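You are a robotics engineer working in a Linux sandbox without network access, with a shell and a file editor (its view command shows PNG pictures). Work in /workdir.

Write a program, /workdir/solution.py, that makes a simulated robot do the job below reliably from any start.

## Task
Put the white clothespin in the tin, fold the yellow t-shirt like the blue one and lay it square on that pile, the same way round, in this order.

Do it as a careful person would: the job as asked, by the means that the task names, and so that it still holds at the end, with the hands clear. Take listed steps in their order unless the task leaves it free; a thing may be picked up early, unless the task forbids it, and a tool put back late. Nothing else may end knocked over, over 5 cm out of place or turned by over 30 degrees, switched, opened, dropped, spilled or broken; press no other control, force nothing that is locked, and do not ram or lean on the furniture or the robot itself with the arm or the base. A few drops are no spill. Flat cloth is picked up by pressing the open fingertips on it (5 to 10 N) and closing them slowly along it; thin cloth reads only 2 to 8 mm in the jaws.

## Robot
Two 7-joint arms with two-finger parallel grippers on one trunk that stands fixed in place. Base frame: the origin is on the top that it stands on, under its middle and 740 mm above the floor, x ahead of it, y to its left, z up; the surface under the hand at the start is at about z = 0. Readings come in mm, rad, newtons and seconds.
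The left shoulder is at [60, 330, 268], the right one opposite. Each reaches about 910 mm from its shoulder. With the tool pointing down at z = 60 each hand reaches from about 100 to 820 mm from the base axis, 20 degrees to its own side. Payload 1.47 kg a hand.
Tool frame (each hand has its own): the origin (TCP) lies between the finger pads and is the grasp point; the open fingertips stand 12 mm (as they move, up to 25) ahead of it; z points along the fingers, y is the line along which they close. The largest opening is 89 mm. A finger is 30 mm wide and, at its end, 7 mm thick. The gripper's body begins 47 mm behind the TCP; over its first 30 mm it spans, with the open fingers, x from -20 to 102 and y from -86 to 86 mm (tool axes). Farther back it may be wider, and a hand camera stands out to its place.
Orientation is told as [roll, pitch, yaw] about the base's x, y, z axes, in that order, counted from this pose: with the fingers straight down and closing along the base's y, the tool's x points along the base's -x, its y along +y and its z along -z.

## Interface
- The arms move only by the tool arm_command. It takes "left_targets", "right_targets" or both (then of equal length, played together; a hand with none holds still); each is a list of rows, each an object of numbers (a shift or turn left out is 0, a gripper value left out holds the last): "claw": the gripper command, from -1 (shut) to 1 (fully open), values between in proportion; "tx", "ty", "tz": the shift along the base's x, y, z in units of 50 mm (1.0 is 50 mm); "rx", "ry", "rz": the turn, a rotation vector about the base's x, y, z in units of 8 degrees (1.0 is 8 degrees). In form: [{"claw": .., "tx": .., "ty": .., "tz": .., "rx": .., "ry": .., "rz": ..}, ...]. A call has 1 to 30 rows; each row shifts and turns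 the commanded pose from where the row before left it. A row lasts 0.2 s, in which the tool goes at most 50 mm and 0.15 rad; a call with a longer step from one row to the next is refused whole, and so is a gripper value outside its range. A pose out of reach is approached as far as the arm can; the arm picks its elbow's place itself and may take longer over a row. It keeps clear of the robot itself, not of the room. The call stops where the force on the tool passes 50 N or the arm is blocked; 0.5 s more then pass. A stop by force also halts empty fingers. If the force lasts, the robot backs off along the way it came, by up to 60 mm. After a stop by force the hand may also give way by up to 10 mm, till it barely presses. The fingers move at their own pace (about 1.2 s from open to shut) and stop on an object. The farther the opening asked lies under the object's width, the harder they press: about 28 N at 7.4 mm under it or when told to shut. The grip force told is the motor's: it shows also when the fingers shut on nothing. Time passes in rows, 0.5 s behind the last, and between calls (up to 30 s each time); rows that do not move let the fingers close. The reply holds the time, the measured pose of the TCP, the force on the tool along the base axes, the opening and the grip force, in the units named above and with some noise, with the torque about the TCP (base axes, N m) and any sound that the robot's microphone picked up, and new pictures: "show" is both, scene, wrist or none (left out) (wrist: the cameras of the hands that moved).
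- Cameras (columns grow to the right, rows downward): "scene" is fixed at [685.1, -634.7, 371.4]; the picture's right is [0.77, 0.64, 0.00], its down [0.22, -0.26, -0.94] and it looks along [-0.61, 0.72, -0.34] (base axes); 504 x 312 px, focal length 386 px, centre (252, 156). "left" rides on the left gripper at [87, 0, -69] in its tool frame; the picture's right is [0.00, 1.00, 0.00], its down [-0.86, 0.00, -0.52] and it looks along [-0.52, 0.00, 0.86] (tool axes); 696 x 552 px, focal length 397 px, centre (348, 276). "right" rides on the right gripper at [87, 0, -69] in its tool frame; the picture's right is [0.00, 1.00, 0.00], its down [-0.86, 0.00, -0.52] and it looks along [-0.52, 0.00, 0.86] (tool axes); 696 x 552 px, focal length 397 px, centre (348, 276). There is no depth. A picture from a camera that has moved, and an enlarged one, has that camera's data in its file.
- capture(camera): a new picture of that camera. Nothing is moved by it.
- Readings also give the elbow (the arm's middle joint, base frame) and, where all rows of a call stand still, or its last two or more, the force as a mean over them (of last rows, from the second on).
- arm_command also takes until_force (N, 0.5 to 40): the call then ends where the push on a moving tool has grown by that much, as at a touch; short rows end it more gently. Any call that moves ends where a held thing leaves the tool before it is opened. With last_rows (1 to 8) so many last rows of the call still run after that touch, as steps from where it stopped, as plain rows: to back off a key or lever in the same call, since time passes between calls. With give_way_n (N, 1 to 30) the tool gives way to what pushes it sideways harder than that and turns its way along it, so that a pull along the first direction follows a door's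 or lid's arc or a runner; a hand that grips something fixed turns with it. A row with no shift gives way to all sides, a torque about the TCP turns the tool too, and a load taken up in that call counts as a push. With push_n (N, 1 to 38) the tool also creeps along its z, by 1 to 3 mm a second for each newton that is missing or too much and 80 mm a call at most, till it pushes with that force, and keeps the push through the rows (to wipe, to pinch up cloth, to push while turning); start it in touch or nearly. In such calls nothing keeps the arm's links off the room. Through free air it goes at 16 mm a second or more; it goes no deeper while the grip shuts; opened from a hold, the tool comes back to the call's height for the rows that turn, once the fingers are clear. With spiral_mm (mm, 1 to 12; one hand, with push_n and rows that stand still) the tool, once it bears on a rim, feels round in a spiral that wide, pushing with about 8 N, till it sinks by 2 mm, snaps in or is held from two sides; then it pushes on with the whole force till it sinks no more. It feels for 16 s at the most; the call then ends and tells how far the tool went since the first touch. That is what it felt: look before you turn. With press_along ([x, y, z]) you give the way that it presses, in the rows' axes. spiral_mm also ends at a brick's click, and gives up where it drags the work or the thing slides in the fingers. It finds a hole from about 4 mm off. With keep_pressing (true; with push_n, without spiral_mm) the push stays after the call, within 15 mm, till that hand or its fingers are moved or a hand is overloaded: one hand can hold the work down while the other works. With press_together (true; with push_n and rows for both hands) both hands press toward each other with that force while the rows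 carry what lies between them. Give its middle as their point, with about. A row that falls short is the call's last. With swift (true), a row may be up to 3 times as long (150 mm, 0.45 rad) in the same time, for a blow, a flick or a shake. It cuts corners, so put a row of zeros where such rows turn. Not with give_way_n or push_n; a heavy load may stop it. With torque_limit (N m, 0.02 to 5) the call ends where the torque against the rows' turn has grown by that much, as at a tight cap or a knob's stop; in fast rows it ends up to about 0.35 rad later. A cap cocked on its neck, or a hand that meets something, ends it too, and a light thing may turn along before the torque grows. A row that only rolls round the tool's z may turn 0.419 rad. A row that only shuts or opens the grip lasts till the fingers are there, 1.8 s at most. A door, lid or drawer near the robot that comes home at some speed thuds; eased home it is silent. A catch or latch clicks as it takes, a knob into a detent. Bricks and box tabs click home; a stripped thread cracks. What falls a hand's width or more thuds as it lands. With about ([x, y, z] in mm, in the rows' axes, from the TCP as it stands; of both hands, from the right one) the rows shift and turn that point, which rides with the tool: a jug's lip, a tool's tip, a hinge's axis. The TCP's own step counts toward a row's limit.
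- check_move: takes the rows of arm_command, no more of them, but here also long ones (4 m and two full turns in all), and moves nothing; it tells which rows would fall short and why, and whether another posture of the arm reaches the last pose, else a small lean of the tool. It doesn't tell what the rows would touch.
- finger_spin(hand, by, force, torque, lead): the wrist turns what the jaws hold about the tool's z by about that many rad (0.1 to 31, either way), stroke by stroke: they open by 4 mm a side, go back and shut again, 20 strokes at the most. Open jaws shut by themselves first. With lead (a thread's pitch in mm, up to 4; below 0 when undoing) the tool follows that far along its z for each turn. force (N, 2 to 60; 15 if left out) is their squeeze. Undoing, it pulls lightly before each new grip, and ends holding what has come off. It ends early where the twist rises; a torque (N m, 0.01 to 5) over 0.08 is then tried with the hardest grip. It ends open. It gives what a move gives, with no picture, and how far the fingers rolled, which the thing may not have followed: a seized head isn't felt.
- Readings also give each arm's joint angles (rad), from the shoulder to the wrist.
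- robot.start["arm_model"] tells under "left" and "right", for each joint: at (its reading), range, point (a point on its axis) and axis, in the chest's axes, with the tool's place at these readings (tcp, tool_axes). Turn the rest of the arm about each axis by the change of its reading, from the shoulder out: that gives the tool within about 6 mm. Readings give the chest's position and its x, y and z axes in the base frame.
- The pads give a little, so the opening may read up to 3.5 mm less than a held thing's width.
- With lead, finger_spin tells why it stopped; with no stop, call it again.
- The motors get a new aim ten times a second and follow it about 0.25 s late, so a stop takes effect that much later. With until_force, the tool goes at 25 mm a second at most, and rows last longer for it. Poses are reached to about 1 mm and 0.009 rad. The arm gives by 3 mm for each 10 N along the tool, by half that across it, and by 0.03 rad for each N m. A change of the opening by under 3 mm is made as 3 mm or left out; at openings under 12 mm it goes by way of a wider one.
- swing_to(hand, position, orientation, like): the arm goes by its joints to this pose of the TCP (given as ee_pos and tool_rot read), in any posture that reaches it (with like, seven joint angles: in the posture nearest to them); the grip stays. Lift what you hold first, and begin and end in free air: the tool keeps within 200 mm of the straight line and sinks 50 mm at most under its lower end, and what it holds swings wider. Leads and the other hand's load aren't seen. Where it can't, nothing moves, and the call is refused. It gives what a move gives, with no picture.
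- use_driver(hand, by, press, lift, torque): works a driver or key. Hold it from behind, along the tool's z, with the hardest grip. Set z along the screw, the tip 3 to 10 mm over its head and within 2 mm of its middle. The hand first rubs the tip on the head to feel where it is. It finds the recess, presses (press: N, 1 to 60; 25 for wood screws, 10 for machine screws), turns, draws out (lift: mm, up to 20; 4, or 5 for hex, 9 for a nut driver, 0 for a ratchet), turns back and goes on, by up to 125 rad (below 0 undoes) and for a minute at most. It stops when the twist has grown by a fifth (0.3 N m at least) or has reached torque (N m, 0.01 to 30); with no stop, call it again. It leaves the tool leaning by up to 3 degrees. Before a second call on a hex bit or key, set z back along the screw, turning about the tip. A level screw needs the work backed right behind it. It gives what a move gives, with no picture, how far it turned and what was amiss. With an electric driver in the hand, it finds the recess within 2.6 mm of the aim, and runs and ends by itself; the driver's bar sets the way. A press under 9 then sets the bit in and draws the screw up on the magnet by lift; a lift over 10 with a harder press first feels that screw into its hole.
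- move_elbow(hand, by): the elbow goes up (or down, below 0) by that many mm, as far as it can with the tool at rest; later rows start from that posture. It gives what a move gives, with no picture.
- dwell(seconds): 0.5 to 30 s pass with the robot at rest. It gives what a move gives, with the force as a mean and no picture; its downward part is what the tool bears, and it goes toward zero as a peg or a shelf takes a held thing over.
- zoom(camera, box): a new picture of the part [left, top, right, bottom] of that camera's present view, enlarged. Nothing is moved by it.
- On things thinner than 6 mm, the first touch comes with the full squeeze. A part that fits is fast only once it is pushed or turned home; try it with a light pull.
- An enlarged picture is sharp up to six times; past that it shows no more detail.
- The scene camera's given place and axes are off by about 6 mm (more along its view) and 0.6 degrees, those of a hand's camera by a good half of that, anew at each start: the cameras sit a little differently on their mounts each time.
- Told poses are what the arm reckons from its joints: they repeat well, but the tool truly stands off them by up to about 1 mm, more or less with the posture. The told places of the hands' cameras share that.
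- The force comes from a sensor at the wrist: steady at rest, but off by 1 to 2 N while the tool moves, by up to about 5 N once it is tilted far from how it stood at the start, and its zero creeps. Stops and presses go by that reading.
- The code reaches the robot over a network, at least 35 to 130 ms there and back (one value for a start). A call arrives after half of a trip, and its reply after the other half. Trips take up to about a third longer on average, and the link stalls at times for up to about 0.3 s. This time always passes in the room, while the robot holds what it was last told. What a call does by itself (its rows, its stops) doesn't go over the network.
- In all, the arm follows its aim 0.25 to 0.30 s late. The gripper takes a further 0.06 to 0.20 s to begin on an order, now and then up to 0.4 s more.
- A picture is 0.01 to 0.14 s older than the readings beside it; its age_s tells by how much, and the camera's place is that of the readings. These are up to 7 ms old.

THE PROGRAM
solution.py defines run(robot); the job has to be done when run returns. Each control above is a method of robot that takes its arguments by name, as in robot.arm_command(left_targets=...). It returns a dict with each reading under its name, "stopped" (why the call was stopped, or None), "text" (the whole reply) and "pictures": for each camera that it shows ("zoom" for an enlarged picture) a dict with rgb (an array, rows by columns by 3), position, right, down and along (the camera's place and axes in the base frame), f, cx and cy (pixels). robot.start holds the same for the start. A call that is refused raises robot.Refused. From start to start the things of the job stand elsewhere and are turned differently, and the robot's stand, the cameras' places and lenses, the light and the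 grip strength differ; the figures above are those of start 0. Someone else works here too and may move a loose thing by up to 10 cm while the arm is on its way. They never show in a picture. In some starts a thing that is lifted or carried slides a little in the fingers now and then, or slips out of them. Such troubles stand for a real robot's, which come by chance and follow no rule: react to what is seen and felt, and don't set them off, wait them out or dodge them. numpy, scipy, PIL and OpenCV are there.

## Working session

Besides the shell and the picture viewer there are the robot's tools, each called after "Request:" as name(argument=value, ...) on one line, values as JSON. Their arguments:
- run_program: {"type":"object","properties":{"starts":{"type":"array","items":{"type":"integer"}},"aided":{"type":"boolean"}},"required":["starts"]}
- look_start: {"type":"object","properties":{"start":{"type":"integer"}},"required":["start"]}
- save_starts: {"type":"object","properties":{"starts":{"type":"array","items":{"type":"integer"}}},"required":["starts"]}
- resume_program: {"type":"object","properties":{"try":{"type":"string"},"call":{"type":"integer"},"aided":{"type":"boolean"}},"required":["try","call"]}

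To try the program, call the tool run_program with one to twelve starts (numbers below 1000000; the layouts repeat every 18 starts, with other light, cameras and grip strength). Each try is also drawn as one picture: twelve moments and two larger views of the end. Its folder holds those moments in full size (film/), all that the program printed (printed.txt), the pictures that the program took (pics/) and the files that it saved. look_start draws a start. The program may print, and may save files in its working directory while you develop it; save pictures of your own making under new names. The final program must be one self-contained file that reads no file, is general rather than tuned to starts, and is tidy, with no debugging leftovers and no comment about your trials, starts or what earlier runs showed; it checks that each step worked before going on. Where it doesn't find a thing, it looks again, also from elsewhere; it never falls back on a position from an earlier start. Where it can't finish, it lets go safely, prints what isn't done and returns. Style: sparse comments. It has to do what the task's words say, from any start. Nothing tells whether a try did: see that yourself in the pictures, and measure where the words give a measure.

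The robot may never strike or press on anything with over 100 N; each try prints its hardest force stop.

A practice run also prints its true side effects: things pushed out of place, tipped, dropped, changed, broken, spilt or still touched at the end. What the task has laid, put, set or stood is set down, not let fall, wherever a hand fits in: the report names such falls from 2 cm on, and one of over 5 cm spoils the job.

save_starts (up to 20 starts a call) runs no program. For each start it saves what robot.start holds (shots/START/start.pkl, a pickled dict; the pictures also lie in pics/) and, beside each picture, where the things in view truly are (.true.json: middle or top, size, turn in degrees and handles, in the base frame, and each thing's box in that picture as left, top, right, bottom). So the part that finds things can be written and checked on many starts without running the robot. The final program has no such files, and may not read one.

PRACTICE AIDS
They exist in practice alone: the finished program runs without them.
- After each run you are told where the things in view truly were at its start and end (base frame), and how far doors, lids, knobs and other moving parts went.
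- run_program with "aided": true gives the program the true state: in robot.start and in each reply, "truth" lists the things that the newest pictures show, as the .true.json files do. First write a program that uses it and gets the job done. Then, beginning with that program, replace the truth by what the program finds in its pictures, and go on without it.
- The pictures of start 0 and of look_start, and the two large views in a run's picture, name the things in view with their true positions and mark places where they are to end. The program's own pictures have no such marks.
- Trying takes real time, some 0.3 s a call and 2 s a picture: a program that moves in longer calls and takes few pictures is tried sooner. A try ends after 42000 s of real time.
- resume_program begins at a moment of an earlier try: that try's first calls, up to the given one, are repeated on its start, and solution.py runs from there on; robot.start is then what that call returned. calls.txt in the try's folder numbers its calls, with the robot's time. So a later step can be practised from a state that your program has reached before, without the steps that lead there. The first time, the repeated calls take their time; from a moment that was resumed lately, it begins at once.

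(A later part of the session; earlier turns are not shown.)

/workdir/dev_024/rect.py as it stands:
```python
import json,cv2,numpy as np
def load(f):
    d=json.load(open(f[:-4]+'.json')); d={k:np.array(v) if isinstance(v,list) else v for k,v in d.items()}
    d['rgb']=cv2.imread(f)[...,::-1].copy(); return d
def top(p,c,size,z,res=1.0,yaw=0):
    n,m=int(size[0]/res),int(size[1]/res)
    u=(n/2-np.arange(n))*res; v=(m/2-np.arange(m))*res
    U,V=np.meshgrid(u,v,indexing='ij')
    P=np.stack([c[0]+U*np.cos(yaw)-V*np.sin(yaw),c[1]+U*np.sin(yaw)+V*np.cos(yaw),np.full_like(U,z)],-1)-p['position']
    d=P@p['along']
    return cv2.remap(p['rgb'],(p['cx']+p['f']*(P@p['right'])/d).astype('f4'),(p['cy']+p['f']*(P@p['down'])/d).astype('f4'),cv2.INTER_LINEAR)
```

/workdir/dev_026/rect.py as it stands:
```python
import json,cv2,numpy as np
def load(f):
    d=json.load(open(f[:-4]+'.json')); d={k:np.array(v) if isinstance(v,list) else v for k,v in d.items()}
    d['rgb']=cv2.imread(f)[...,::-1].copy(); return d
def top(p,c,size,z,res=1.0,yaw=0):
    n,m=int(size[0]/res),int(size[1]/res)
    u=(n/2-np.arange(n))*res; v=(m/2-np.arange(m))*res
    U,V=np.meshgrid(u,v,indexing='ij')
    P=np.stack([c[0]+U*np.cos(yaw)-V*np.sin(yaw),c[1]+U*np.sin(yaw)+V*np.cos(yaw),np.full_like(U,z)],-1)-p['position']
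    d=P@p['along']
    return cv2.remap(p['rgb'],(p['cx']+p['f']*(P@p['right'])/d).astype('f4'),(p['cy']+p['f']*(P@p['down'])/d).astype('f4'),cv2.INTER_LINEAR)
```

Request:
run_program(starts=[288,289,291,293,294,295,297,298,300,302,304,305], aided=false)

```text
start 288: the program ran to its end; ended at 191 s after 112 calls; force stops 0; side effects: none; picture: runs/033_start288/film.png
truly, at the start (base frame, mm): white clothespin middle [358.0, -301.0, 8.0], turned 19.0 degrees; yellow t-shirt middle [416.0, -39.0, 2.0], its own corners (two of the hem, then the upper outer ends) [[166.0, 98.0, 2.0], [206.0, -233.0, 2.0], [561.0, -276.0, 3.0], [499.0, 225.0, 3.0]], the middle of its top edge [617.0, -15.0, 2.0], 100% lying open; folded blue t-shirt middle [467.0, 365.0, 31.0], turned -95.0 degrees; folded green t-shirt middle [465.0, 364.0, 10.0], turned -98.0 degrees; red tin middle [224.0, 244.0, 18.0], turned -75.0 degrees; spout cup middle [235.0, -378.0, 14.0], turned -90.0 degrees; drinking disc middle [375.0, -443.0, 11.0], turned -90.0 degrees; pump cover middle [220.0, -452.0, 15.0], turned -90.0 degrees
truly, at the end (base frame, mm): white clothespin middle [210.0, 242.0, 12.0], turned 105.0 degrees; tin top [223.0, 243.0, 4.0], turned -75.0 degrees; yellow t-shirt middle [456.0, 366.0, 54.0], its own corners (two of the hem, then the upper outer ends) [[557.0, 378.0, 47.0], [552.0, 338.0, 49.0], [492.0, 334.0, 51.0], [480.0, 392.0, 65.0]], the middle of its top edge [564.0, 356.0, 43.0], 25% lying open; folded blue t-shirt middle [467.0, 365.0, 31.0], turned -95.0 degrees; drinking disc middle [375.0, -443.0, 11.0], turned -90.0 degrees; spout cup middle [235.0, -378.0, 14.0], turned -90.0 degrees; folded green t-shirt middle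 [465.0, 364.0, 10.0], turned -98.0 degrees; pump cover middle [220.0, -452.0, 15.0], turned -90.0 degrees; pink clothespin middle [246.0, 260.0, 12.0], turned -72.0 degrees; pump motor middle [225.0, -515.0, 11.0], turned -90.0 degrees; red tin middle [223.0, 243.0, 18.0], turned -75.0 degrees; fountain bowl middle [310.0, -650.0, 30.0], turned -90.0 degrees

start 289: the program ran to its end; ended at 210 s after 120 calls; force stops 0; side effects: none; picture: runs/033_start289/film.png
truly, at the start (base frame, mm): white clothespin middle [113.0, -159.0, 8.0], turned -128.0 degrees; tin top [211.0, 384.0, 4.0], turned -76.0 degrees; yellow t-shirt middle [366.0, 11.0, 2.0], its own corners (two of the hem, then the upper outer ends) [[116.0, 148.0, 2.0], [157.0, -183.0, 2.0], [511.0, -226.0, 3.0], [449.0, 275.0, 3.0]], the middle of its top edge [567.0, 35.0, 2.0], 100% lying open; folded blue t-shirt middle [453.0, 408.0, 31.0], turned -102.0 degrees; folded green t-shirt middle [451.0, 408.0, 10.0], turned -104.0 degrees; red tin middle [211.0, 384.0, 18.0], turned -76.0 degrees
truly, at the end (base frame, mm): white clothespin middle [204.0, 378.0, 12.0], turned -75.0 degrees; tin top [211.0, 384.0, 4.0], turned -76.0 degrees; yellow t-shirt middle [446.0, 409.0, 53.0], its own corners (two of the hem, then the upper outer ends) [[545.0, 424.0, 49.0], [538.0, 382.0, 50.0], [492.0, 419.0, 57.0], [491.0, 419.0, 60.0]], the middle of its top edge [552.0, 382.0, 45.0], 27% lying open; folded blue t-shirt middle [453.0, 409.0, 31.0], turned -102.0 degrees; drinking disc middle [325.0, -393.0, 11.0], turned -90.0 degrees; folded green t-shirt middle [451.0, 408.0, 10.0], turned -104.0 degrees; pink clothespin middle [234.0, 400.0, 12.0], turned -73.0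 degrees; red tin middle [211.0, 384.0, 18.0], turned -76.0 degrees; spout cup middle [185.0, -328.0, 14.0], turned -90.0 degrees; pump cover middle [170.0, -402.0, 15.0], turned -90.0 degrees; pump motor middle [175.0, -465.0, 11.0], turned -90.0 degrees; fountain bowl middle [260.0, -600.0, 30.0], turned -90.0 degrees; fountain leaflet middle [554.0, -650.0, 133.0], turned -90.0 degrees

start 291: the program ran to its end; ended at 213 s after 111 calls; force stops 0; side effects: none; picture: runs/033_start291/film.png
truly, at the start (base frame, mm): white clothespin middle [106.0, 104.0, 8.0], turned 3.0 degrees; yellow t-shirt middle [416.0, 261.0, 2.0], its own corners (two of the hem, then the upper outer ends) [[166.0, 398.0, 2.0], [207.0, 67.0, 2.0], [561.0, 24.0, 3.0], [500.0, 525.0, 3.0]], the middle of its top edge [618.0, 285.0, 2.0], 100% lying open; drinking disc middle [375.0, -143.0, 11.0], turned -90.0 degrees; spout cup middle [235.0, -78.0, 14.0], turned -90.0 degrees; folded blue t-shirt middle [448.0, 676.0, 31.0], turned -89.0 degrees; pump cover middle [220.0, -152.0, 15.0], turned -90.0 degrees; folded green t-shirt middle [447.0, 679.0, 10.0], turned -91.0 degrees; red tin middle [134.0, 611.0, 18.0], turned -105.0 degrees; pump motor middle [225.0, -215.0, 11.0], turned -90.0 degrees
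truly, at the end (base frame, mm): white clothespin middle [125.0, 614.0, 12.0], turned -105.0 degrees; tin top [134.0, 611.0, 4.0], turned -105.0 degrees; yellow t-shirt middle [437.0, 671.0, 54.0], its own corners (two of the hem, then the upper outer ends) [[529.0, 731.0, 47.0], [533.0, 669.0, 49.0], [482.0, 666.0, 58.0], [467.0, 694.0, 58.0]], the middle of its top edge [551.0, 668.0, 43.0], 27% lying open; fountain bowl middle [310.0, -350.0, 30.0], turned -90.0 degrees; filter holder middle [375.0, -560.0, 11.0], turned -65.0 degrees; foam sleeve middle [225.0, -563.0, 13.0], turned -90.0 degrees; pump motor middle [225.0, -215.0, 11.0], turned -90.0 degrees; drinking disc middle [375.0, -143.0, 11.0], turned -90.0 degrees; pump cover middle [220.0, -152.0, 15.0], turned -90.0 degrees; folded blue t-shirt middle [448.0, 676.0, 31.0], turned -89.0 degrees; charcoal cartridge middle [225.0, -642.0, 8.0], turned -90.0 degrees; pink clothespin middle [162.0, 614.0, 12.0], turned -102.0 degrees; folded green t-shirt middle [447.0, 679.0, 10.0], turned -91.0 degrees; red tin middle [134.0, 611.0, 18.0], turned -105.0 degrees

start 293: the program ran to its end; ended at 204 s after 115 calls; force stops 0; side effects: none; picture: runs/033_start293/film.png
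truly, at the start (base frame, mm): white clothespin middle [45.0, 98.0, 8.0], turned -93.0 degrees; tin top [118.0, 599.0, 4.0], turned -90.0 degrees; yellow t-shirt middle [416.0, 261.0, 2.0], its own corners (two of the hem, then the upper outer ends) [[166.0, 398.0, 2.0], [207.0, 67.0, 2.0], [561.0, 24.0, 3.0], [500.0, 525.0, 3.0]], the middle of its top edge [618.0, 285.0, 2.0], 100% lying open; folded blue t-shirt middle [488.0, 653.0, 31.0], turned -99.0 degrees; folded green t-shirt middle [486.0, 652.0, 10.0], turned -102.0 degrees; drinking disc middle [375.0, -143.0, 11.0], turned -90.0 degrees; spout cup middle [235.0, -78.0, 14.0], turned -90.0 degrees; pump cover middle [220.0, -152.0, 15.0], turned -90.0 degrees
truly, at the end (base frame, mm): white clothespin middle [109.0, 601.0, 12.0], turned 88.0 degrees; tin top [118.0, 599.0, 4.0], turned -91.0 degrees; yellow t-shirt middle [473.0, 658.0, 54.0], its own corners (two of the hem, then the upper outer ends) [[572.0, 670.0, 47.0], [567.0, 626.0, 47.0], [521.0, 647.0, 59.0], [504.0, 669.0, 58.0]], the middle of its top edge [583.0, 650.0, 43.0], 26% lying open; fountain bowl middle [310.0, -350.0, 30.0], turned -90.0 degrees; filter holder middle [375.0, -560.0, 11.0], turned -65.0 degrees; foam sleeve middle [225.0, -563.0, 13.0], turned -90.0 degrees; pump motor middle [225.0, -215.0, 11.0], turned -90.0 degrees; drinking disc middle [375.0, -143.0, 11.0], turned -90.0 degrees; folded blue t-shirt middle [488.0, 653.0, 31.0], turned -99.0 degrees; pump cover middle [220.0, -152.0, 15.0], turned -90.0 degrees; charcoal cartridge middle [225.0, -642.0, 8.0], turned -90.0 degrees; pink clothespin middle [144.0, 609.0, 12.0], turned -88.0 degrees; red tin middle [118.0, 599.0, 18.0], turned -91.0 degrees

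start 294: the program ran to its end; ended at 200 s after 117 calls; force stops 0; side effects: none; picture: runs/033_start294/film.png
truly, at the start (base frame, mm): white clothespin middle [116.0, -228.0, 8.0], turned 18.0 degrees; tin top [234.0, 327.0, 4.0], turned -57.0 degrees; yellow t-shirt middle [416.0, -39.0, 2.0], its own corners (two of the hem, then the upper outer ends) [[166.0, 98.0, 2.0], [206.0, -233.0, 2.0], [561.0, -276.0, 3.0], [499.0, 225.0, 3.0]], the middle of its top edge [617.0, -15.0, 2.0], 100% lying open; folded blue t-shirt middle [474.0, 380.0, 31.0], turned -88.0 degrees; folded green t-shirt middle [473.0, 384.0, 10.0], turned -91.0 degrees; red tin middle [234.0, 327.0, 18.0], turned -57.0 degrees; pink clothespin middle [250.0, 350.0, 12.0], turned -54.0 degrees; spout cup middle [235.0, -378.0, 14.0], turned -90.0 degrees; drinking disc middle [375.0, -443.0, 11.0], turned -90.0 degrees; pump cover middle [220.0, -452.0, 15.0], turned -90.0 degrees
truly, at the end (base frame, mm): white clothespin middle [229.0, 323.0, 12.0], turned -58.0 degrees; tin top [234.0, 327.0, 4.0], turned -57.0 degrees; yellow t-shirt middle [464.0, 381.0, 54.0], its own corners (two of the hem, then the upper outer ends) [[565.0, 409.0, 46.0], [564.0, 377.0, 46.0], [506.0, 349.0, 51.0], [479.0, 412.0, 66.0]], the middle of its top edge [571.0, 386.0, 45.0], 26% lying open; folded blue t-shirt middle [474.0, 380.0, 31.0], turned -88.0 degrees; drinking disc middle [375.0, -443.0, 11.0], turned -90.0 degrees; spout cup middle [235.0, -378.0, 14.0], turned -90.0 degrees; pink clothespin middle [251.0, 351.0, 12.0], turned -53.0 degrees; folded green t-shirt middle [473.0, 384.0, 10.0], turned -91.0 degrees; red tin middle [234.0, 327.0, 18.0],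 turned -57.0 degrees; pump cover middle [220.0, -452.0, 15.0], turned -90.0 degrees; pump motor middle [225.0, -515.0, 11.0], turned -90.0 degrees; fountain bowl middle [310.0, -650.0, 30.0], turned -90.0 degrees

start 295: the program ran to its end; ended at 221 s after 128 calls; force stops 0; side effects: none; picture: runs/033_start295/film.png
truly, at the start (base frame, mm): white clothespin middle [323.0, -314.0, 8.0], turned 24.0 degrees; yellow t-shirt middle [366.0, -89.0, 2.0], its own corners (two of the hem, then the upper outer ends) [[116.0, 48.0, 2.0], [156.0, -283.0, 2.0], [511.0, -326.0, 3.0], [449.0, 175.0, 3.0]], the middle of its top edge [567.0, -65.0, 2.0], 100% lying open; folded blue t-shirt middle [407.0, 299.0, 31.0], turned -75.0 degrees; folded green t-shirt middle [405.0, 308.0, 10.0], turned -78.0 degrees; drinking disc middle [325.0, -493.0, 11.0], turned -90.0 degrees; spout cup middle [185.0, -428.0, 14.0], turned -90.0 degrees
truly, at the end (base frame, mm): white clothespin middle [54.0, 165.0, 12.0], turned 108.0 degrees; tin top [62.0, 167.0, 4.0], turned -71.0 degrees; yellow t-shirt middle [402.0, 301.0, 54.0], its own corners (two of the hem, then the upper outer ends) [[478.0, 351.0, 53.0], [511.0, 296.0, 47.0], [453.0, 278.0, 51.0], [445.0, 384.0, 61.0]], the middle of its top edge [509.0, 321.0, 45.0], 27% lying open; folded blue t-shirt middle [407.0, 299.0, 31.0], turned -75.0 degrees; folded green t-shirt middle [405.0, 308.0, 10.0], turned -78.0 degrees; drinking disc middle [325.0, -493.0, 11.0], turned -90.0 degrees; spout cup middle [185.0, -428.0, 14.0], turned -90.0 degrees; pump cover middle [170.0, -502.0, 15.0], turned -90.0 degrees; pump motor middle [175.0, -565.0, 11.0], turned -90.0 degrees; fountain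 bowl middle [260.0, -700.0, 30.0], turned -90.0 degrees

start 297: the program ran to its end; ended at 199 s after 112 calls; force stops 0; side effects: none; picture: runs/033_start297/film.png
truly, at the start (base frame, mm): white clothespin middle [333.0, -267.0, 8.0], turned -17.0 degrees; tin top [316.0, 323.0, 4.0], turned -84.0 degrees; yellow t-shirt middle [416.0, -39.0, 2.0], its own corners (two of the hem, then the upper outer ends) [[166.0, 98.0, 2.0], [206.0, -233.0, 2.0], [561.0, -276.0, 3.0], [499.0, 225.0, 3.0]], the middle of its top edge [617.0, -15.0, 2.0], 100% lying open; folded blue t-shirt middle [522.0, 342.0, 31.0], turned -75.0 degrees; pink clothespin middle [341.0, 335.0, 12.0], turned -81.0 degrees; red tin middle [316.0, 323.0, 18.0], turned -84.0 degrees; folded green t-shirt middle [520.0, 352.0, 10.0], turned -78.0 degrees; spout cup middle [235.0, -378.0, 14.0], turned -90.0 degrees; drinking disc middle [375.0, -443.0, 11.0], turned -90.0 degrees; pump cover middle [220.0, -452.0, 15.0], turned -90.0 degrees
truly, at the end (base frame, mm): white clothespin middle [308.0, 319.0, 12.0], turned -84.0 degrees; tin top [316.0, 323.0, 4.0], turned -84.0 degrees; yellow t-shirt middle [509.0, 341.0, 54.0], its own corners (two of the hem, then the upper outer ends) [[598.0, 376.0, 53.0], [609.0, 322.0, 51.0], [550.0, 330.0, 59.0], [535.0, 378.0, 58.0]], the middle of its top edge [615.0, 373.0, 43.0], 26% lying open; pink clothespin middle [341.0, 335.0, 12.0], turned -81.0 degrees; drinking disc middle [375.0, -443.0, 11.0], turned -90.0 degrees; red tin middle [316.0, 323.0, 18.0], turned -84.0 degrees; spout cup middle [235.0, -378.0, 14.0], turned -90.0 degrees; pump cover middle [220.0, -452.0, 15.0], turned -90.0 degrees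; folded blue t-shirt middle [522.0, 342.0, 31.0], turned -76.0 degrees; pump motor middle [225.0, -515.0, 11.0], turned -90.0 degrees; folded green t-shirt middle [520.0, 352.0, 10.0], turned -78.0 degrees; fountain bowl middle [310.0, -650.0, 30.0], turned -90.0 degrees

start 298: the program ran to its end; ended at 219 s after 108 calls; force stops 0; side effects: none; picture: runs/033_start298/film.png
truly, at the start (base frame, mm): white clothespin middle [348.0, 58.0, 8.0], turned -2.0 degrees; tin top [138.0, 601.0, 4.0], turned -125.0 degrees; yellow t-shirt middle [416.0, 261.0, 2.0], its own corners (two of the hem, then the upper outer ends) [[166.0, 398.0, 2.0], [207.0, 67.0, 2.0], [561.0, 24.0, 3.0], [500.0, 525.0, 3.0]], the middle of its top edge [618.0, 285.0, 2.0], 100% lying open; folded blue t-shirt middle [486.0, 644.0, 31.0], turned -74.0 degrees; drinking disc middle [375.0, -143.0, 11.0], turned -90.0 degrees; spout cup middle [235.0, -78.0, 14.0], turned -90.0 degrees; folded green t-shirt middle [485.0, 652.0, 10.0], turned -77.0 degrees; red tin middle [138.0, 601.0, 18.0], turned -125.0 degrees; pump cover middle [220.0, -152.0, 15.0], turned -90.0 degrees
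truly, at the end (base frame, mm): white clothespin middle [130.0, 604.0, 12.0], turned 54.0 degrees; tin top [138.0, 601.0, 4.0], turned -125.0 degrees; yellow t-shirt middle [483.0, 627.0, 58.0], its own corners (two of the hem, then the upper outer ends) [[531.0, 682.0, 43.0], [570.0, 583.0, 43.0], [530.0, 656.0, 60.0], [520.0, 676.0, 52.0]], the middle of its top edge [588.0, 678.0, 43.0], 27% lying open; fountain bowl middle [310.0, -350.0, 30.0], turned -90.0 degrees; filter holder middle [375.0, -560.0, 11.0], turned -65.0 degrees; foam sleeve middle [225.0, -563.0, 13.0], turned -90.0 degrees; pump motor middle [225.0, -215.0, 11.0], turned -90.0 degrees; drinking disc middle [375.0, -143.0, 11.0], turned -90.0 degrees; folded blue t-shirt middle [485.0, 650.0, 31.0], turned -75.0 degrees; pink clothespin middle [165.0, 594.0, 12.0], turned -122.0 degrees; pump cover middle [220.0, -152.0, 15.0], turned -90.0 degrees; charcoal cartridge middle [225.0, -642.0, 8.0], turned -90.0 degrees; folded green t-shirt middle [485.0, 653.0, 10.0], turned -77.0 degrees; red tin middle [138.0, 601.0, 18.0], turned -125.0 degrees

start 300: the program ran to its end; ended at 187 s after 113 calls; force stops 0; side effects: none; picture: runs/033_start300/film.png
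truly, at the start (base frame, mm): white clothespin middle [241.0, -373.0, 8.0], turned 173.0 degrees; tin top [278.0, 208.0, 4.0], turned -66.0 degrees; yellow t-shirt middle [416.0, -89.0, 2.0], its own corners (two of the hem, then the upper outer ends) [[166.0, 48.0, 2.0], [206.0, -283.0, 2.0], [561.0, -326.0, 3.0], [499.0, 175.0, 3.0]], the middle of its top edge [617.0, -65.0, 2.0], 100% lying open; drinking disc middle [375.0, -493.0, 11.0], turned -90.0 degrees; red tin middle [278.0, 208.0, 18.0], turned -66.0 degrees; pink clothespin middle [298.0, 228.0, 12.0], turned -63.0 degrees; spout cup middle [235.0, -428.0, 14.0], turned -90.0 degrees; folded blue t-shirt middle [509.0, 299.0, 31.0], turned -82.0 degrees; folded green t-shirt middle [509.0, 307.0, 10.0], turned -84.0 degrees; pump cover middle [220.0, -502.0, 15.0], turned -90.0 degrees; pump motor middle [225.0, -565.0, 11.0], turned -90.0 degrees
truly, at the end (base frame, mm): white clothespin middle [270.0, 205.0, 12.0], turned -68.0 degrees; tin top [278.0, 208.0, 4.0], turned -66.0 degrees; yellow t-shirt middle [503.0, 299.0, 54.0], its own corners (two of the hem, then the upper outer ends) [[586.0, 357.0, 47.0], [610.0, 295.0, 51.0], [547.0, 279.0, 55.0], [547.0, 331.0, 61.0]], the middle of its top edge [612.0, 312.0, 44.0], 26% lying open; spout cup middle [235.0, -428.0, 14.0], turned -90.0 degrees; drinking disc middle [375.0, -493.0, 11.0], turned -90.0 degrees; folded blue t-shirt middle [509.0, 299.0, 31.0], turned -82.0 degrees; pump cover middle [220.0, -502.0, 15.0], turned -90.0 degrees; pink clothespin middle [298.0, 228.0, 12.0], turned -63.0 degrees; folded green t-shirt middle [509.0, 307.0, 10.0], turned -84.0 degrees; red tin middle [278.0, 208.0, 18.0], turned -66.0 degrees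; pump motor middle [225.0, -565.0, 11.0], turned -90.0 degrees; fountain bowl middle [310.0, -700.0, 30.0], turned -90.0 degrees

start 302: the program ran to its end; ended at 219 s after 123 calls; force stops 0; side effects: none; picture: runs/033_start302/film.png
truly, at the start (base frame, mm): white clothespin middle [65.0, -178.0, 8.0], turned -2.0 degrees; yellow t-shirt middle [366.0, 11.0, 2.0], its own corners (two of the hem, then the upper outer ends) [[116.0, 148.0, 2.0], [156.0, -183.0, 2.0], [511.0, -226.0, 3.0], [449.0, 275.0, 3.0]], the middle of its top edge [567.0, 35.0, 2.0], 100% lying open; folded blue t-shirt middle [488.0, 399.0, 31.0], turned -93.0 degrees; folded green t-shirt middle [487.0, 399.0, 10.0], turned -95.0 degrees; red tin middle [244.0, 398.0, 18.0], turned -117.0 degrees; spout cup middle [185.0, -328.0, 14.0], turned -90.0 degrees
truly, at the end (base frame, mm): white clothespin middle [237.0, 402.0, 12.0], turned 64.0 degrees; tin top [244.0, 398.0, 4.0], turned -117.0 degrees; yellow t-shirt middle [475.0, 398.0, 54.0], its own corners (two of the hem, then the upper outer ends) [[581.0, 427.0, 47.0], [578.0, 372.0, 47.0], [501.0, 377.0, 60.0], [504.0, 406.0, 58.0]], the middle of its top edge [584.0, 390.0, 43.0], 26% lying open; drinking disc middle [325.0, -393.0, 11.0], turned -90.0 degrees; pink clothespin middle [272.0, 395.0, 12.0], turned -114.0 degrees; folded blue t-shirt middle [488.0, 399.0, 31.0], turned -93.0 degrees; red tin middle [244.0, 398.0, 18.0], turned -117.0 degrees; folded green t-shirt middle [487.0, 399.0, 10.0], turned -95.0 degrees; spout cup middle [185.0, -328.0, 14.0], turned -90.0 degrees; pump cover middle [170.0, -402.0, 15.0], turned -90.0 degrees; pump motor middle [175.0, -465.0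, 11.0], turned -90.0 degrees; fountain bowl middle [260.0, -600.0, 30.0], turned -90.0 degrees; fountain leaflet middle [553.0, -650.0, 133.0], turned -90.0 degrees

start 304: the program ran to its end; ended at 197 s after 115 calls; force stops 0; side effects: none; picture: runs/033_start304/film.png
truly, at the start (base frame, mm): white clothespin middle [73.0, -89.0, 8.0], turned 149.0 degrees; yellow t-shirt middle [416.0, 61.0, 2.0], its own corners (two of the hem, then the upper outer ends) [[166.0, 198.0, 2.0], [206.0, -133.0, 2.0], [561.0, -176.0, 3.0], [500.0, 325.0, 3.0]], the middle of its top edge [618.0, 85.0, 2.0], 100% lying open; folded blue t-shirt middle [464.0, 468.0, 31.0], turned -91.0 degrees; folded green t-shirt middle [463.0, 470.0, 10.0], turned -94.0 degrees; red tin middle [207.0, 375.0, 18.0], turned -76.0 degrees
truly, at the end (base frame, mm): white clothespin middle [200.0, 375.0, 12.0], turned -76.0 degrees; tin top [207.0, 375.0, 4.0], turned -76.0 degrees; yellow t-shirt middle [456.0, 470.0, 53.0], its own corners (two of the hem, then the upper outer ends) [[556.0, 501.0, 47.0], [553.0, 449.0, 52.0], [517.0, 465.0, 58.0], [493.0, 473.0, 57.0]], the middle of its top edge [563.0, 469.0, 44.0], 27% lying open; drinking disc middle [375.0, -343.0, 11.0], turned -90.0 degrees; pink clothespin middle [230.0, 391.0, 12.0], turned -73.0 degrees; pump motor middle [225.0, -415.0, 11.0], turned -90.0 degrees; pump cover middle [220.0, -352.0, 15.0], turned -90.0 degrees; fountain bowl middle [310.0, -550.0, 30.0], turned -90.0 degrees; red tin middle [207.0, 375.0, 18.0], turned -76.0 degrees; spout cup middle [235.0, -278.0, 14.0], turned -90.0 degrees

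start 305: the program ran to its end; ended at 257 s after 140 calls; force stops 0; side effects: none; picture: runs/033_start305/film.png
truly, at the start (base frame, mm): white clothespin middle [160.0, 77.0, 8.0], turned -104.0 degrees; tin top [179.0, 563.0, 4.0], turned -86.0 degrees; yellow t-shirt middle [416.0, 261.0, 2.0], its own corners (two of the hem, then the upper outer ends) [[166.0, 398.0, 2.0], [207.0, 67.0, 2.0], [561.0, 24.0, 3.0], [500.0, 525.0, 3.0]], the middle of its top edge [618.0, 285.0, 2.0], 100% lying open; folded blue t-shirt middle [494.0, 657.0, 31.0], turned -94.0 degrees; drinking disc middle [375.0, -143.0, 11.0], turned -90.0 degrees; red tin middle [179.0, 563.0, 18.0], turned -86.0 degrees; folded green t-shirt middle [492.0, 657.0, 10.0], turned -96.0 degrees; spout cup middle [235.0, -78.0, 14.0], turned -90.0 degrees; pump cover middle [220.0, -152.0, 15.0], turned -90.0 degrees
truly, at the end (base frame, mm): white clothespin middle [175.0, 564.0, 12.0], turned 95.0 degrees; tin top [179.0, 563.0, 4.0], turned -86.0 degrees; yellow t-shirt middle [484.0, 641.0, 57.0], its own corners (two of the hem, then the upper outer ends) [[560.0, 697.0, 45.0], [574.0, 586.0, 43.0], [529.0, 632.0, 68.0], [526.0, 650.0, 69.0]], the middle of its top edge [588.0, 651.0, 43.0], 26% lying open; fountain bowl middle [310.0, -350.0, 30.0], turned -90.0 degrees; filter holder middle [375.0, -560.0, 11.0], turned -65.0 degrees; foam sleeve middle [225.0, -563.0, 13.0], turned -90.0 degrees; pump motor middle [225.0, -215.0, 11.0], turned -90.0 degrees; pink clothespin middle [209.0, 575.0, 12.0], turned -86.0 degrees; red tin middle [179.0, 563.0, 18.0], turned -86.0 degrees; drinking disc middle [375.0, -143.0, 11.0], turned -90.0 degrees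; pump cover middle [220.0, -152.0, 15.0], turned -90.0 degrees; folded blue t-shirt middle [494.0, 658.0, 31.0], turned -94.0 degrees; charcoal cartridge middle [225.0, -642.0, 8.0], turned -90.0 degrees; folded green t-shirt middle [492.0, 657.0, 10.0], turned -96.0 degrees
```

```bash
cd /workdir && for d in runs/033_*; do echo "$d: $(cat $d/printed.txt)"; done; python3 dev/t12.py runs/033*; python3 dev/t17.py runs/033*; cat dev/t12.py | head -60; cat dev/pre.py
```

```text
runs/033_start288: 
runs/033_start289: 
runs/033_start291: 
runs/033_start293: 
runs/033_start294: 
runs/033_start295: 
runs/033_start297: 
runs/033_start298: 
runs/033_start300: 
runs/033_start302: 
runs/033_start304: 
runs/033_start305: 
runs/033_start288 edges: fold -7 right -3 collar +3 left +0 size 223x168 vs 215x174 turn -1.5 fill 0.86
runs/033_start289 edges: fold -0 right -6 collar +8 left +16 size 219x179 vs 212x172 turn 3.7 fill 0.86
runs/033_start291 edges: fold -8 right -8 collar +6 left +6 size 232x184 vs 217x176 turn 1.4 fill 0.86
runs/033_start293 edges: fold -8 right +0 collar +2 left +5 size 229x173 vs 219x178 turn -1.8 fill 0.85
runs/033_start294 edges: fold -6 right -4 collar +3 left +8 size 222x173 vs 215x174 turn -0.4 fill 0.84
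runs/033_start295 edges: fold -1 right -7 collar +9 left +21 size 225x185 vs 217x176 turn 4.0 fill 0.84
runs/033_start297 edges: fold -8 right -11 collar +7 left -1 size 234x177 vs 218x176 turn -3.0 fill 0.84
runs/033_start298 edges: fold -5 right -22 collar +13 left -2 size 226x178 vs 216x175 turn 6.2 fill 0.78
runs/033_start300 edges: fold +0 right -2 collar +11 left +14 size 225x179 vs 218x177 turn 4.5 fill 0.87
runs/033_start302 edges: fold -7 right -6 collar +0 left +3 size 223x176 vs 216x174 turn -0.6 fill 0.88
runs/033_start304 edges: fold -4 right -9 collar +3 left +6 size 226x183 vs 219x177 turn -1.7 fill 0.87
runs/033_start305 edges: fold -6 right -18 collar -0 left +7 size 211x176 vs 212x172 turn 5.8 fill 0.81
start288     L0  pile 174 strip 155 156 158 154 158 158  packet 158 165 177  final 163 172 181  max 182 vs 179
start302     L14 pile 174 strip 156 157 160 159 161 162  packet 161 171 179  final 165 176 185  max 187 vs 179
start293     L5  pile 178 strip 157 155 154 166 165 168  packet 167 173 184  final 166 172 186  max 188 vs 182
start294     L6  pile 174 strip 157 158 158 156 161 161  packet 160 172 183  final 160 177 187  max 190 vs 179
start297     L9  pile 176 strip 158 160 162 160 165 165  packet 165 168 177  final 167 177 191  max 192 vs 182
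start291     L3  pile 176 strip 159 158 162 163 166 165  packet 167 184 197  final 166 186 187  max 194 vs 181
start289     L1  pile 172 strip 153 156 162 164 167 168  packet 167 180 194  final 168 181 195  max 198 vs 176
start300     L12 pile 177 strip 162 164 162 161 164 166  packet 166 176 189  final 165 180 194  max 198 vs 181
start304     L16 pile 177 strip 158 159 165 165 168 170  packet 166 178 188  final 168 185 196  max 198 vs 183
start298     L10 pile 175 strip 146 156 163 162 165 163  packet 165 175 167  final 170 181 186  max 199 vs 179
start305     L17 pile 172 strip 146 147 160 163 164 166  packet 165 179 183  final 160 182 184  max 201 vs 176
start295     L7  pile 176 strip 157 161 162 160 162 162  packet 166 179 197  final 167 187 206  max 208 vs 181
[175. 155. 157. 161. 161. 164. 164. 164. 175. 185. 165. 180. 190. 195.
 180.] [1.8 4.7 3.9 2.8 3.4 2.7 3.3 2.9 5.2 8.6 3.  4.8 6.6 6.8 2.2]
[-0.   -0.22  0.08  0.61  0.44  0.46  0.36  0.65  0.71  0.42  0.3   0.84
  0.74  1.   -0.06]
for f in ('p1_geo','p2_vis','p3_arm','p4_pin','p5_shirt'): exec(open(f'dev/{f}.py').read())
import sys,glob; sys.path.insert(0,'dev')
from rect import load
for d in sys.argv[1:]:
    fs=sorted(glob.glob(d+'/pics/*_left.png'))
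    if len(fs)>25: continue
    piles=[p for p in (find_pile(Picture(load(f))) for f in fs[-6:-1]) if p]
    if not piles: print(d,'no pile'); continue
    pile=piles[-1]; p=Picture(load(fs[-1])); c=measure(p.on_plane(yellow_outline(p),60),pile.frame.heading,.8)
    uv = pile.frame.local(c.frame.origin + c.outline @ [c.frame.ahead, c.frame.left])
    print(d,'edges: fold %+.0f right %+.0f collar %+.0f left %+.0f'%(*(uv.min(0)-pile.outline.min(0)),*(uv.max(0)-pile.outline.max(0))),'size %.0fx%.0f vs %.0fx%.0f'%(c.length,c.width,pile.length,pile.width),'turn %.1f'%math.degrees(c.frame.heading-pile.frame.heading),'fill %.2f'%(area(c.outline)/np.prod(tightest_box(c.outline)[1:])))
for f in ('p1_geo','p2_vis','p3_arm','p4_pin','p5_shirt'): exec(open(f'dev/{f}.py').read())
import sys,glob; sys.path.insert(0,'dev')
from rect import load, top
ims=[]
k=int(sys.argv[1])
for d in sys.argv[2:]:
    d=glob.glob('runs/'+d+'*')[0]
    p=load(sorted(glob.glob(d+'/pics/*_left.png'))[k]); P=Picture(p)
    c=measure(P.on_plane(yellow_outline(P),18),0.1,.8)
    im=top(p,middle_of(c),(330,300),18,1.0,c.frame.heading); h,w=im.shape[:2]
    cv2.rectangle(im,(int(w/2-94.5),int(h/2-114.5)),(int(w/2+94.5),int(h/2+114.5)),(255,0,255),1); cv2.putText(im,d[5:],(3,18),0,.5,(255,255,255),1); ims.append(im)
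while len(ims)>5 and len(ims)%5: ims.append(ims[0]*0)
cv2.imwrite('out/b.png',np.vstack([np.hstack(ims[i:i+5]) for i in range(0,len(ims),5)])[...,::-1])
```

```bash
cd /workdir && python3 dev/pre.py -1 033_start288 033_start289 033_start291 033_start293 033_start294 033_start295 033_start297 033_start298 033_start300 033_start302 033_start304 033_start305 && cp out/b.png out/b033.png
```

```text
(no output)
```

View /workdir/out/b033.png

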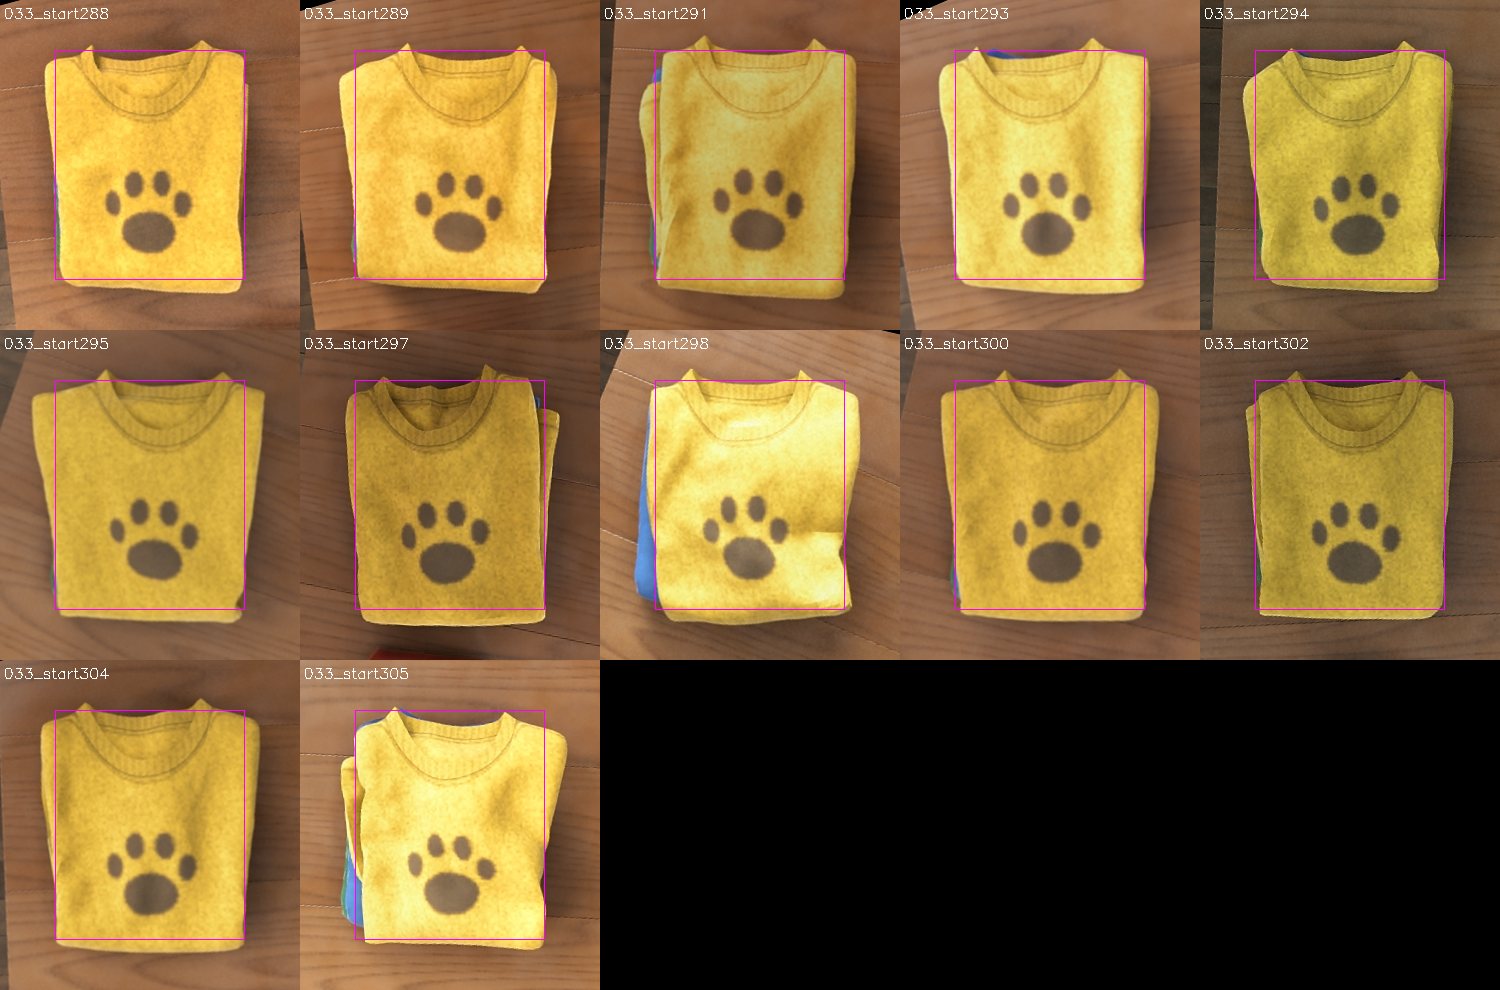

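View /workdir/runs/033_start298/film.png

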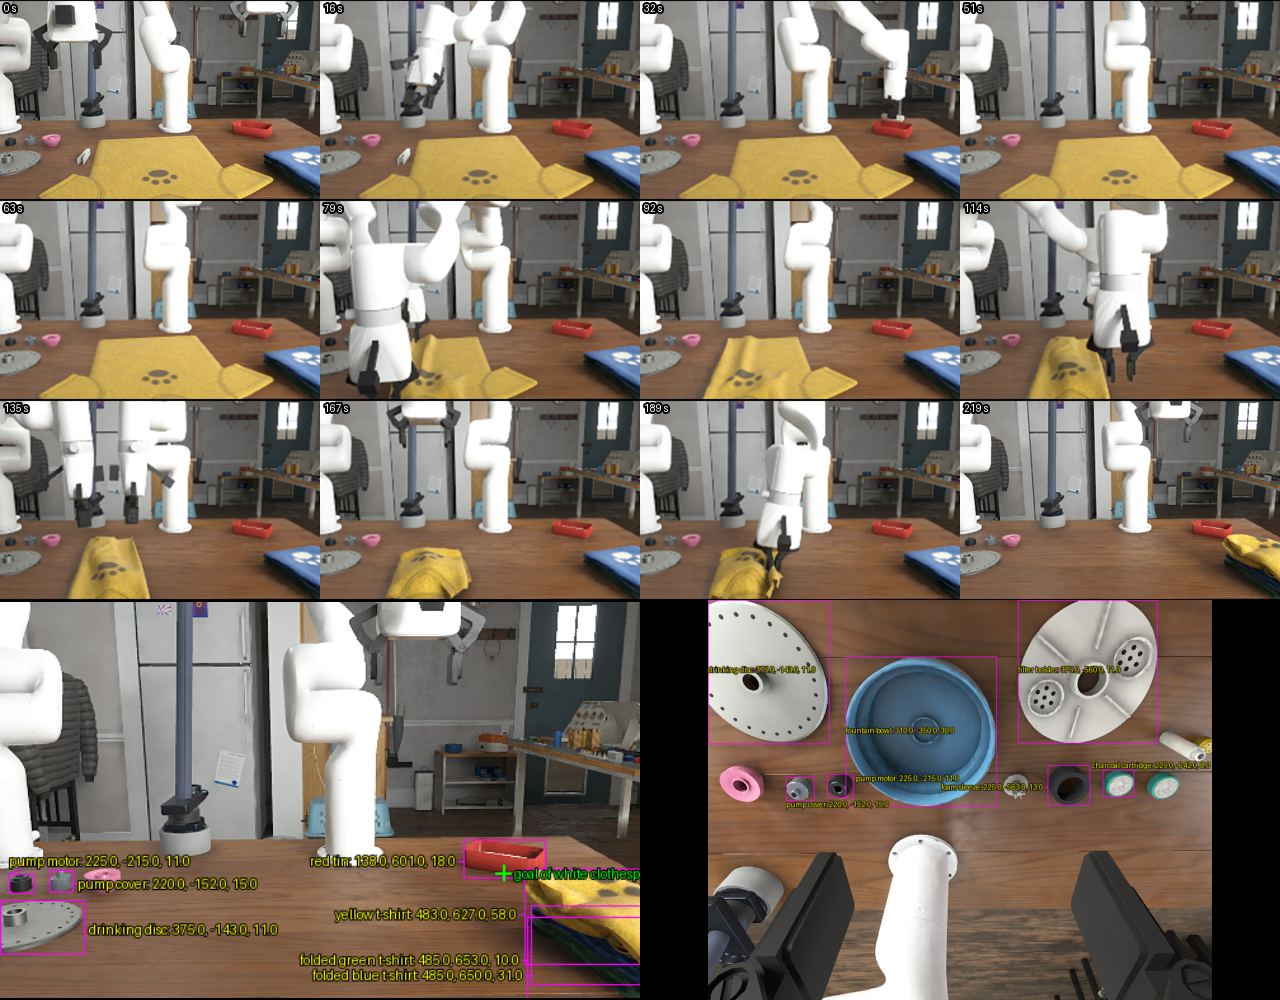

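View /workdir/runs/033_start305/film.png

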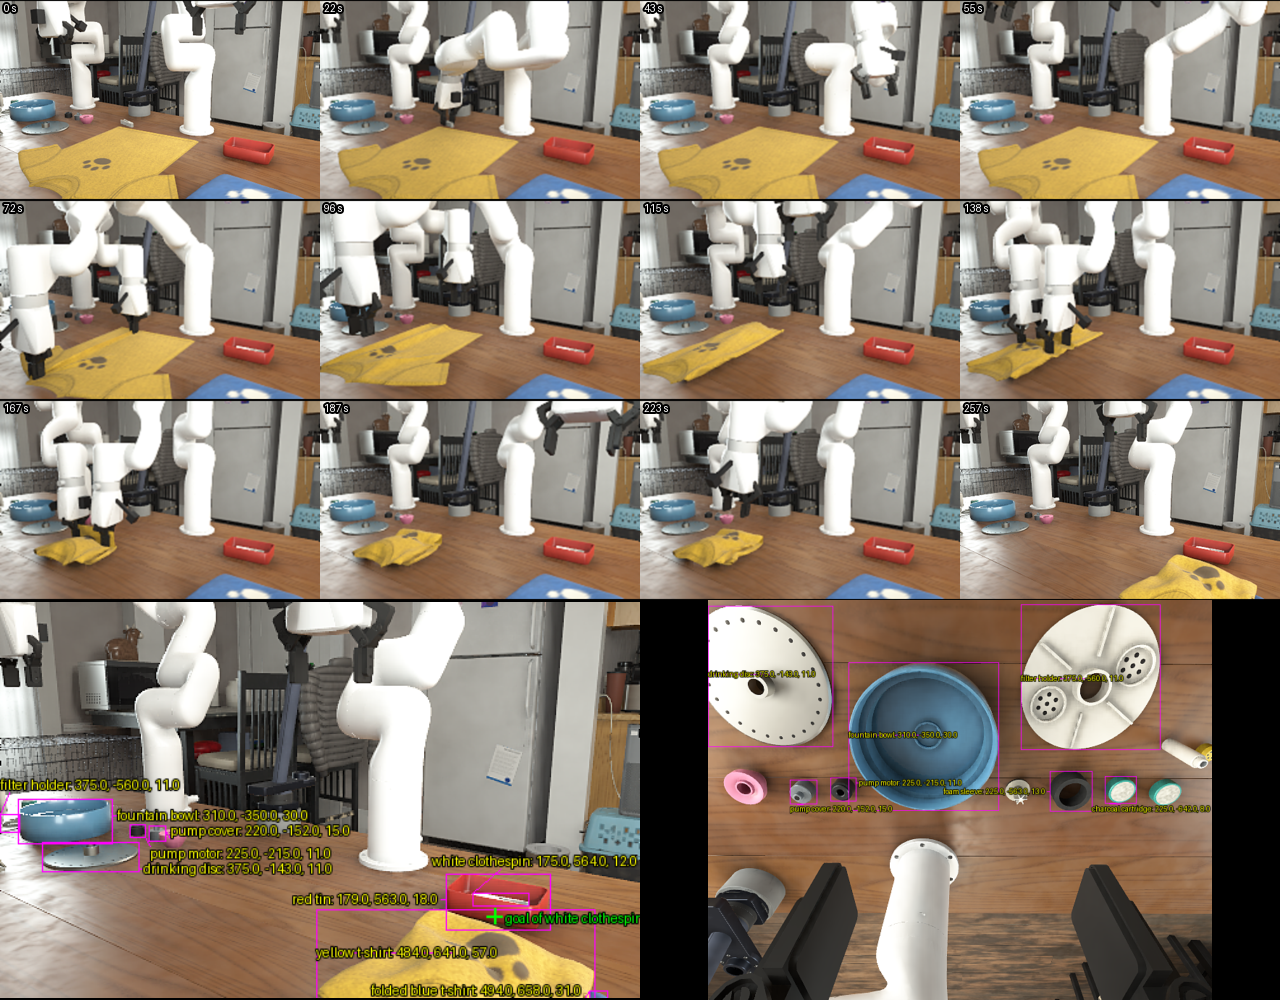

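```bash
cd /workdir && ls runs/033_start298/pics runs/033_start305/pics | grep png; cat runs/033_start298/calls.txt | sed -n 40,125p | tr '\n' ';'; echo; cat runs/033_start305/calls.txt | sed -n 45,150p | tr '\n' ';'; ls dev; cat dev/rect.py; cat dev/mkfinal.sh; cat dev/mk.sh 2>/dev/null
```

```text
000_left.png
000_right.png
000_scene.png
003_left.png
008_left.png
011_left.png
015_left.png
024_left.png
035_left.png
037_left.png
042_left.png
045_left.png
050_left.png
068_left.png
086_left.png
104_left.png
107_left.png
110_left.png
134_left.png
000_left.png
000_right.png
000_scene.png
003_left.png
007_left.png
011_left.png
014_left.png
023_left.png
034_left.png
036_left.png
041_left.png
044_left.png
049_left.png
066_left.png
087_left.png
121_left.png
125_left.png
128_left.png
141_left.png
144_left.png
147_left.png
169_left.png
40 62.9 s capture;41 68.7 s arm_command;42 70.0 s arm_command;43 71.2 s arm_command;44 74.1 s arm_command;45 77.9 s arm_command;46 79.4 s arm_command;47 80.7 s arm_command;48 81.8 s arm_command;49 86.3 s arm_command;50 87.4 s arm_command;51 87.6 s check_move;52 91.7 s arm_command;53 91.8 s capture;54 98.1 s arm_command;55 99.4 s arm_command;56 100.7 s arm_command;57 107.8 s arm_command;58 111.1 s arm_command;59 112.6 s arm_command;60 114.1 s arm_command;61 115.8 s arm_command;62 117.8 s arm_command;63 123.9 s arm_command;64 125.0 s arm_command;65 125.1 s check_move;66 129.0 s arm_command;67 129.2 s capture;68 134.6 s arm_command;69 136.0 s arm_command;70 137.3 s arm_command;71 138.6 s arm_command;72 146.1 s arm_command;73 151.2 s arm_command;74 153.8 s arm_command;75 155.2 s arm_command;76 156.3 s arm_command;77 161.2 s arm_command;78 162.3 s arm_command;79 162.4 s check_move;80 166.7 s arm_command;81 166.9 s capture;82 167.1 s check_move;83 170.9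 s arm_command;84 171.0 s capture;85 171.2 s check_move;86 175.2 s arm_command;87 175.4 s capture;88 177.9 s arm_command;89 179.2 s arm_command;90 180.5 s arm_command;91 181.8 s arm_command;92 188.5 s arm_command;93 190.4 s arm_command;94 194.9 s arm_command;95 197.4 s arm_command;96 199.1 s arm_command;97 200.2 s arm_command;98 201.9 s arm_command;99 205.1 s arm_command;100 206.4 s arm_command;101 207.5 s arm_command;102 210.8 s arm_command;103 212.1 s arm_command;104 213.0 s arm_command;105 213.1 s check_move;106 216.2 s arm_command;107 216.3 s capture;108 218.9 s arm_command;
45 75.7 s arm_command;46 77.8 s arm_command;47 79.1 s arm_command;48 80.1 s arm_command;49 84.6 s arm_command;50 85.6 s arm_command;51 85.6 s check_move;52 89.5 s arm_command;53 89.5 s capture;54 95.6 s arm_command;55 96.8 s arm_command;56 98.0 s arm_command;57 101.0 s arm_command;58 104.2 s arm_command;59 105.5 s arm_command;60 106.7 s arm_command;61 107.5 s arm_command;62 108.8 s arm_command;63 110.7 s arm_command;64 111.7 s arm_command;65 115.3 s arm_command;66 120.4 s arm_command;67 120.5 s check_move;68 123.0 s arm_command;69 123.1 s capture;70 127.8 s arm_command;71 129.0 s arm_command;72 130.2 s arm_command;73 131.5 s arm_command;74 135.3 s arm_command;75 138.0 s arm_command;76 139.0 s arm_command;77 140.8 s arm_command;78 142.0 s arm_command;79 143.2 s arm_command;80 145.1 s arm_command;81 148.7 s arm_command;82 151.4 s arm_command;83 152.4 s arm_command;84 154.3 s arm_command;85 155.5 s arm_command;86 156.7 s arm_command;87 157.9 s arm_command;88 161.9 s arm_command;89 166.8 s arm_command;90 169.6 s arm_command;91 170.9 s arm_command;92 171.9 s arm_command;93 177.0 s arm_command;94 178.0 s arm_command;95 178.1 s check_move;96 182.5 s arm_command;97 182.5 s capture;98 182.7 s check_move;99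 187.3 s arm_command;100 187.3 s capture;101 187.4 s check_move;102 191.3 s arm_command;103 191.3 s capture;104 193.8 s arm_command;105 195.8 s arm_command;106 197.0 s arm_command;107 198.3 s arm_command;108 204.9 s arm_command;109 206.7 s arm_command;110 208.5 s arm_command;111 209.5 s arm_command;112 209.6 s check_move;113 211.9 s arm_command;114 212.0 s capture;115 212.1 s check_move;116 215.9 s arm_command;117 215.9 s capture;118 216.1 s check_move;119 220.1 s arm_command;120 220.3 s capture;121 222.9 s arm_command;122 224.1 s arm_command;123 225.3 s arm_command;124 227.5 s arm_command;125 229.3 s arm_command;126 234.0 s arm_command;127 236.4 s arm_command;128 238.0 s arm_command;129 239.0 s arm_command;130 240.6 s arm_command;131 243.7 s arm_command;132 244.9 s arm_command;133 245.9 s arm_command;134 249.0 s arm_command;135 250.2 s arm_command;136 251.0 s arm_command;137 251.1 s check_move;138 254.1 s arm_command;139 254.1 s capture;140 256.6 s arm_command;arm.py
cat.py
col.py
dbg.py
e1.py
e10run.py
e11run.py
e12run.py
e13run.py
e14run.py
e15run.py
e2.py
e3.py
e4.py
e5.py
e6.py
e7.py
e7run.py
e8run.py
e9run.py
ed.py
fin.py
fin2.py
lib.py
mk.sh
mk11.sh
mkfinal.sh
mkpin.sh
mock.py
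montage.py
p1_geo.py
p2_vis.py
p3_arm.py
p4_pin.py
p5_shirt.py
plan.py
pre.py
queue.json
rect.py
seq.py
solution_025.py
solution_027.py
solution_030.py
strip.py
t1.py
t10.py
t11.py
t12.py
t13.py
t14.py
t15.py
t16.py
t17.py
t18.py
t19.py
t2.py
t3.py
t4.py
t5.py
t6.py
t7.py
t8.py
t9.py
tr.py
v6.py
var.py
vis.py
x.json
import json,cv2,numpy as np
def load(f):
    d=json.load(open(f[:-4]+'.json')); d={k:np.array(v) if isinstance(v,list) else v for k,v in d.items()}
    d['rgb']=cv2.imread(f)[...,::-1].copy(); return d
def top(p,c,size,z,res=1.0,yaw=0):
    n,m=int(size[0]/res),int(size[1]/res)
    u=(n/2-np.arange(n))*res; v=(m/2-np.arange(m))*res
    U,V=np.meshgrid(u,v,indexing='ij')
    P=np.stack([c[0]+U*np.cos(yaw)-V*np.sin(yaw),c[1]+U*np.sin(yaw)+V*np.cos(yaw),np.full_like(U,z)],-1)-p['position']
    d=P@p['along']
    return cv2.remap(p['rgb'],(p['cx']+p['f']*(P@p['right'])/d).astype('f4'),(p['cy']+p['f']*(P@p['down'])/d).astype('f4'),cv2.INTER_LINEAR)
cd /workdir; cat dev/p1_geo.py dev/p2_vis.py dev/p3_arm.py dev/p4_pin.py dev/p5_shirt.py | python3 -c "import sys,re; print(re.sub(r'\n{4,}', '\n\n\n', sys.stdin.read()).rstrip())" > solution.py
cd /workdir; cat dev/p1_geo.py dev/p2_vis.py dev/p3_arm.py dev/p4_pin.py dev/p5_shirt.py dev/dbg.py dev/e7.py dev/var.py dev/e8run.py > solution.py
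```

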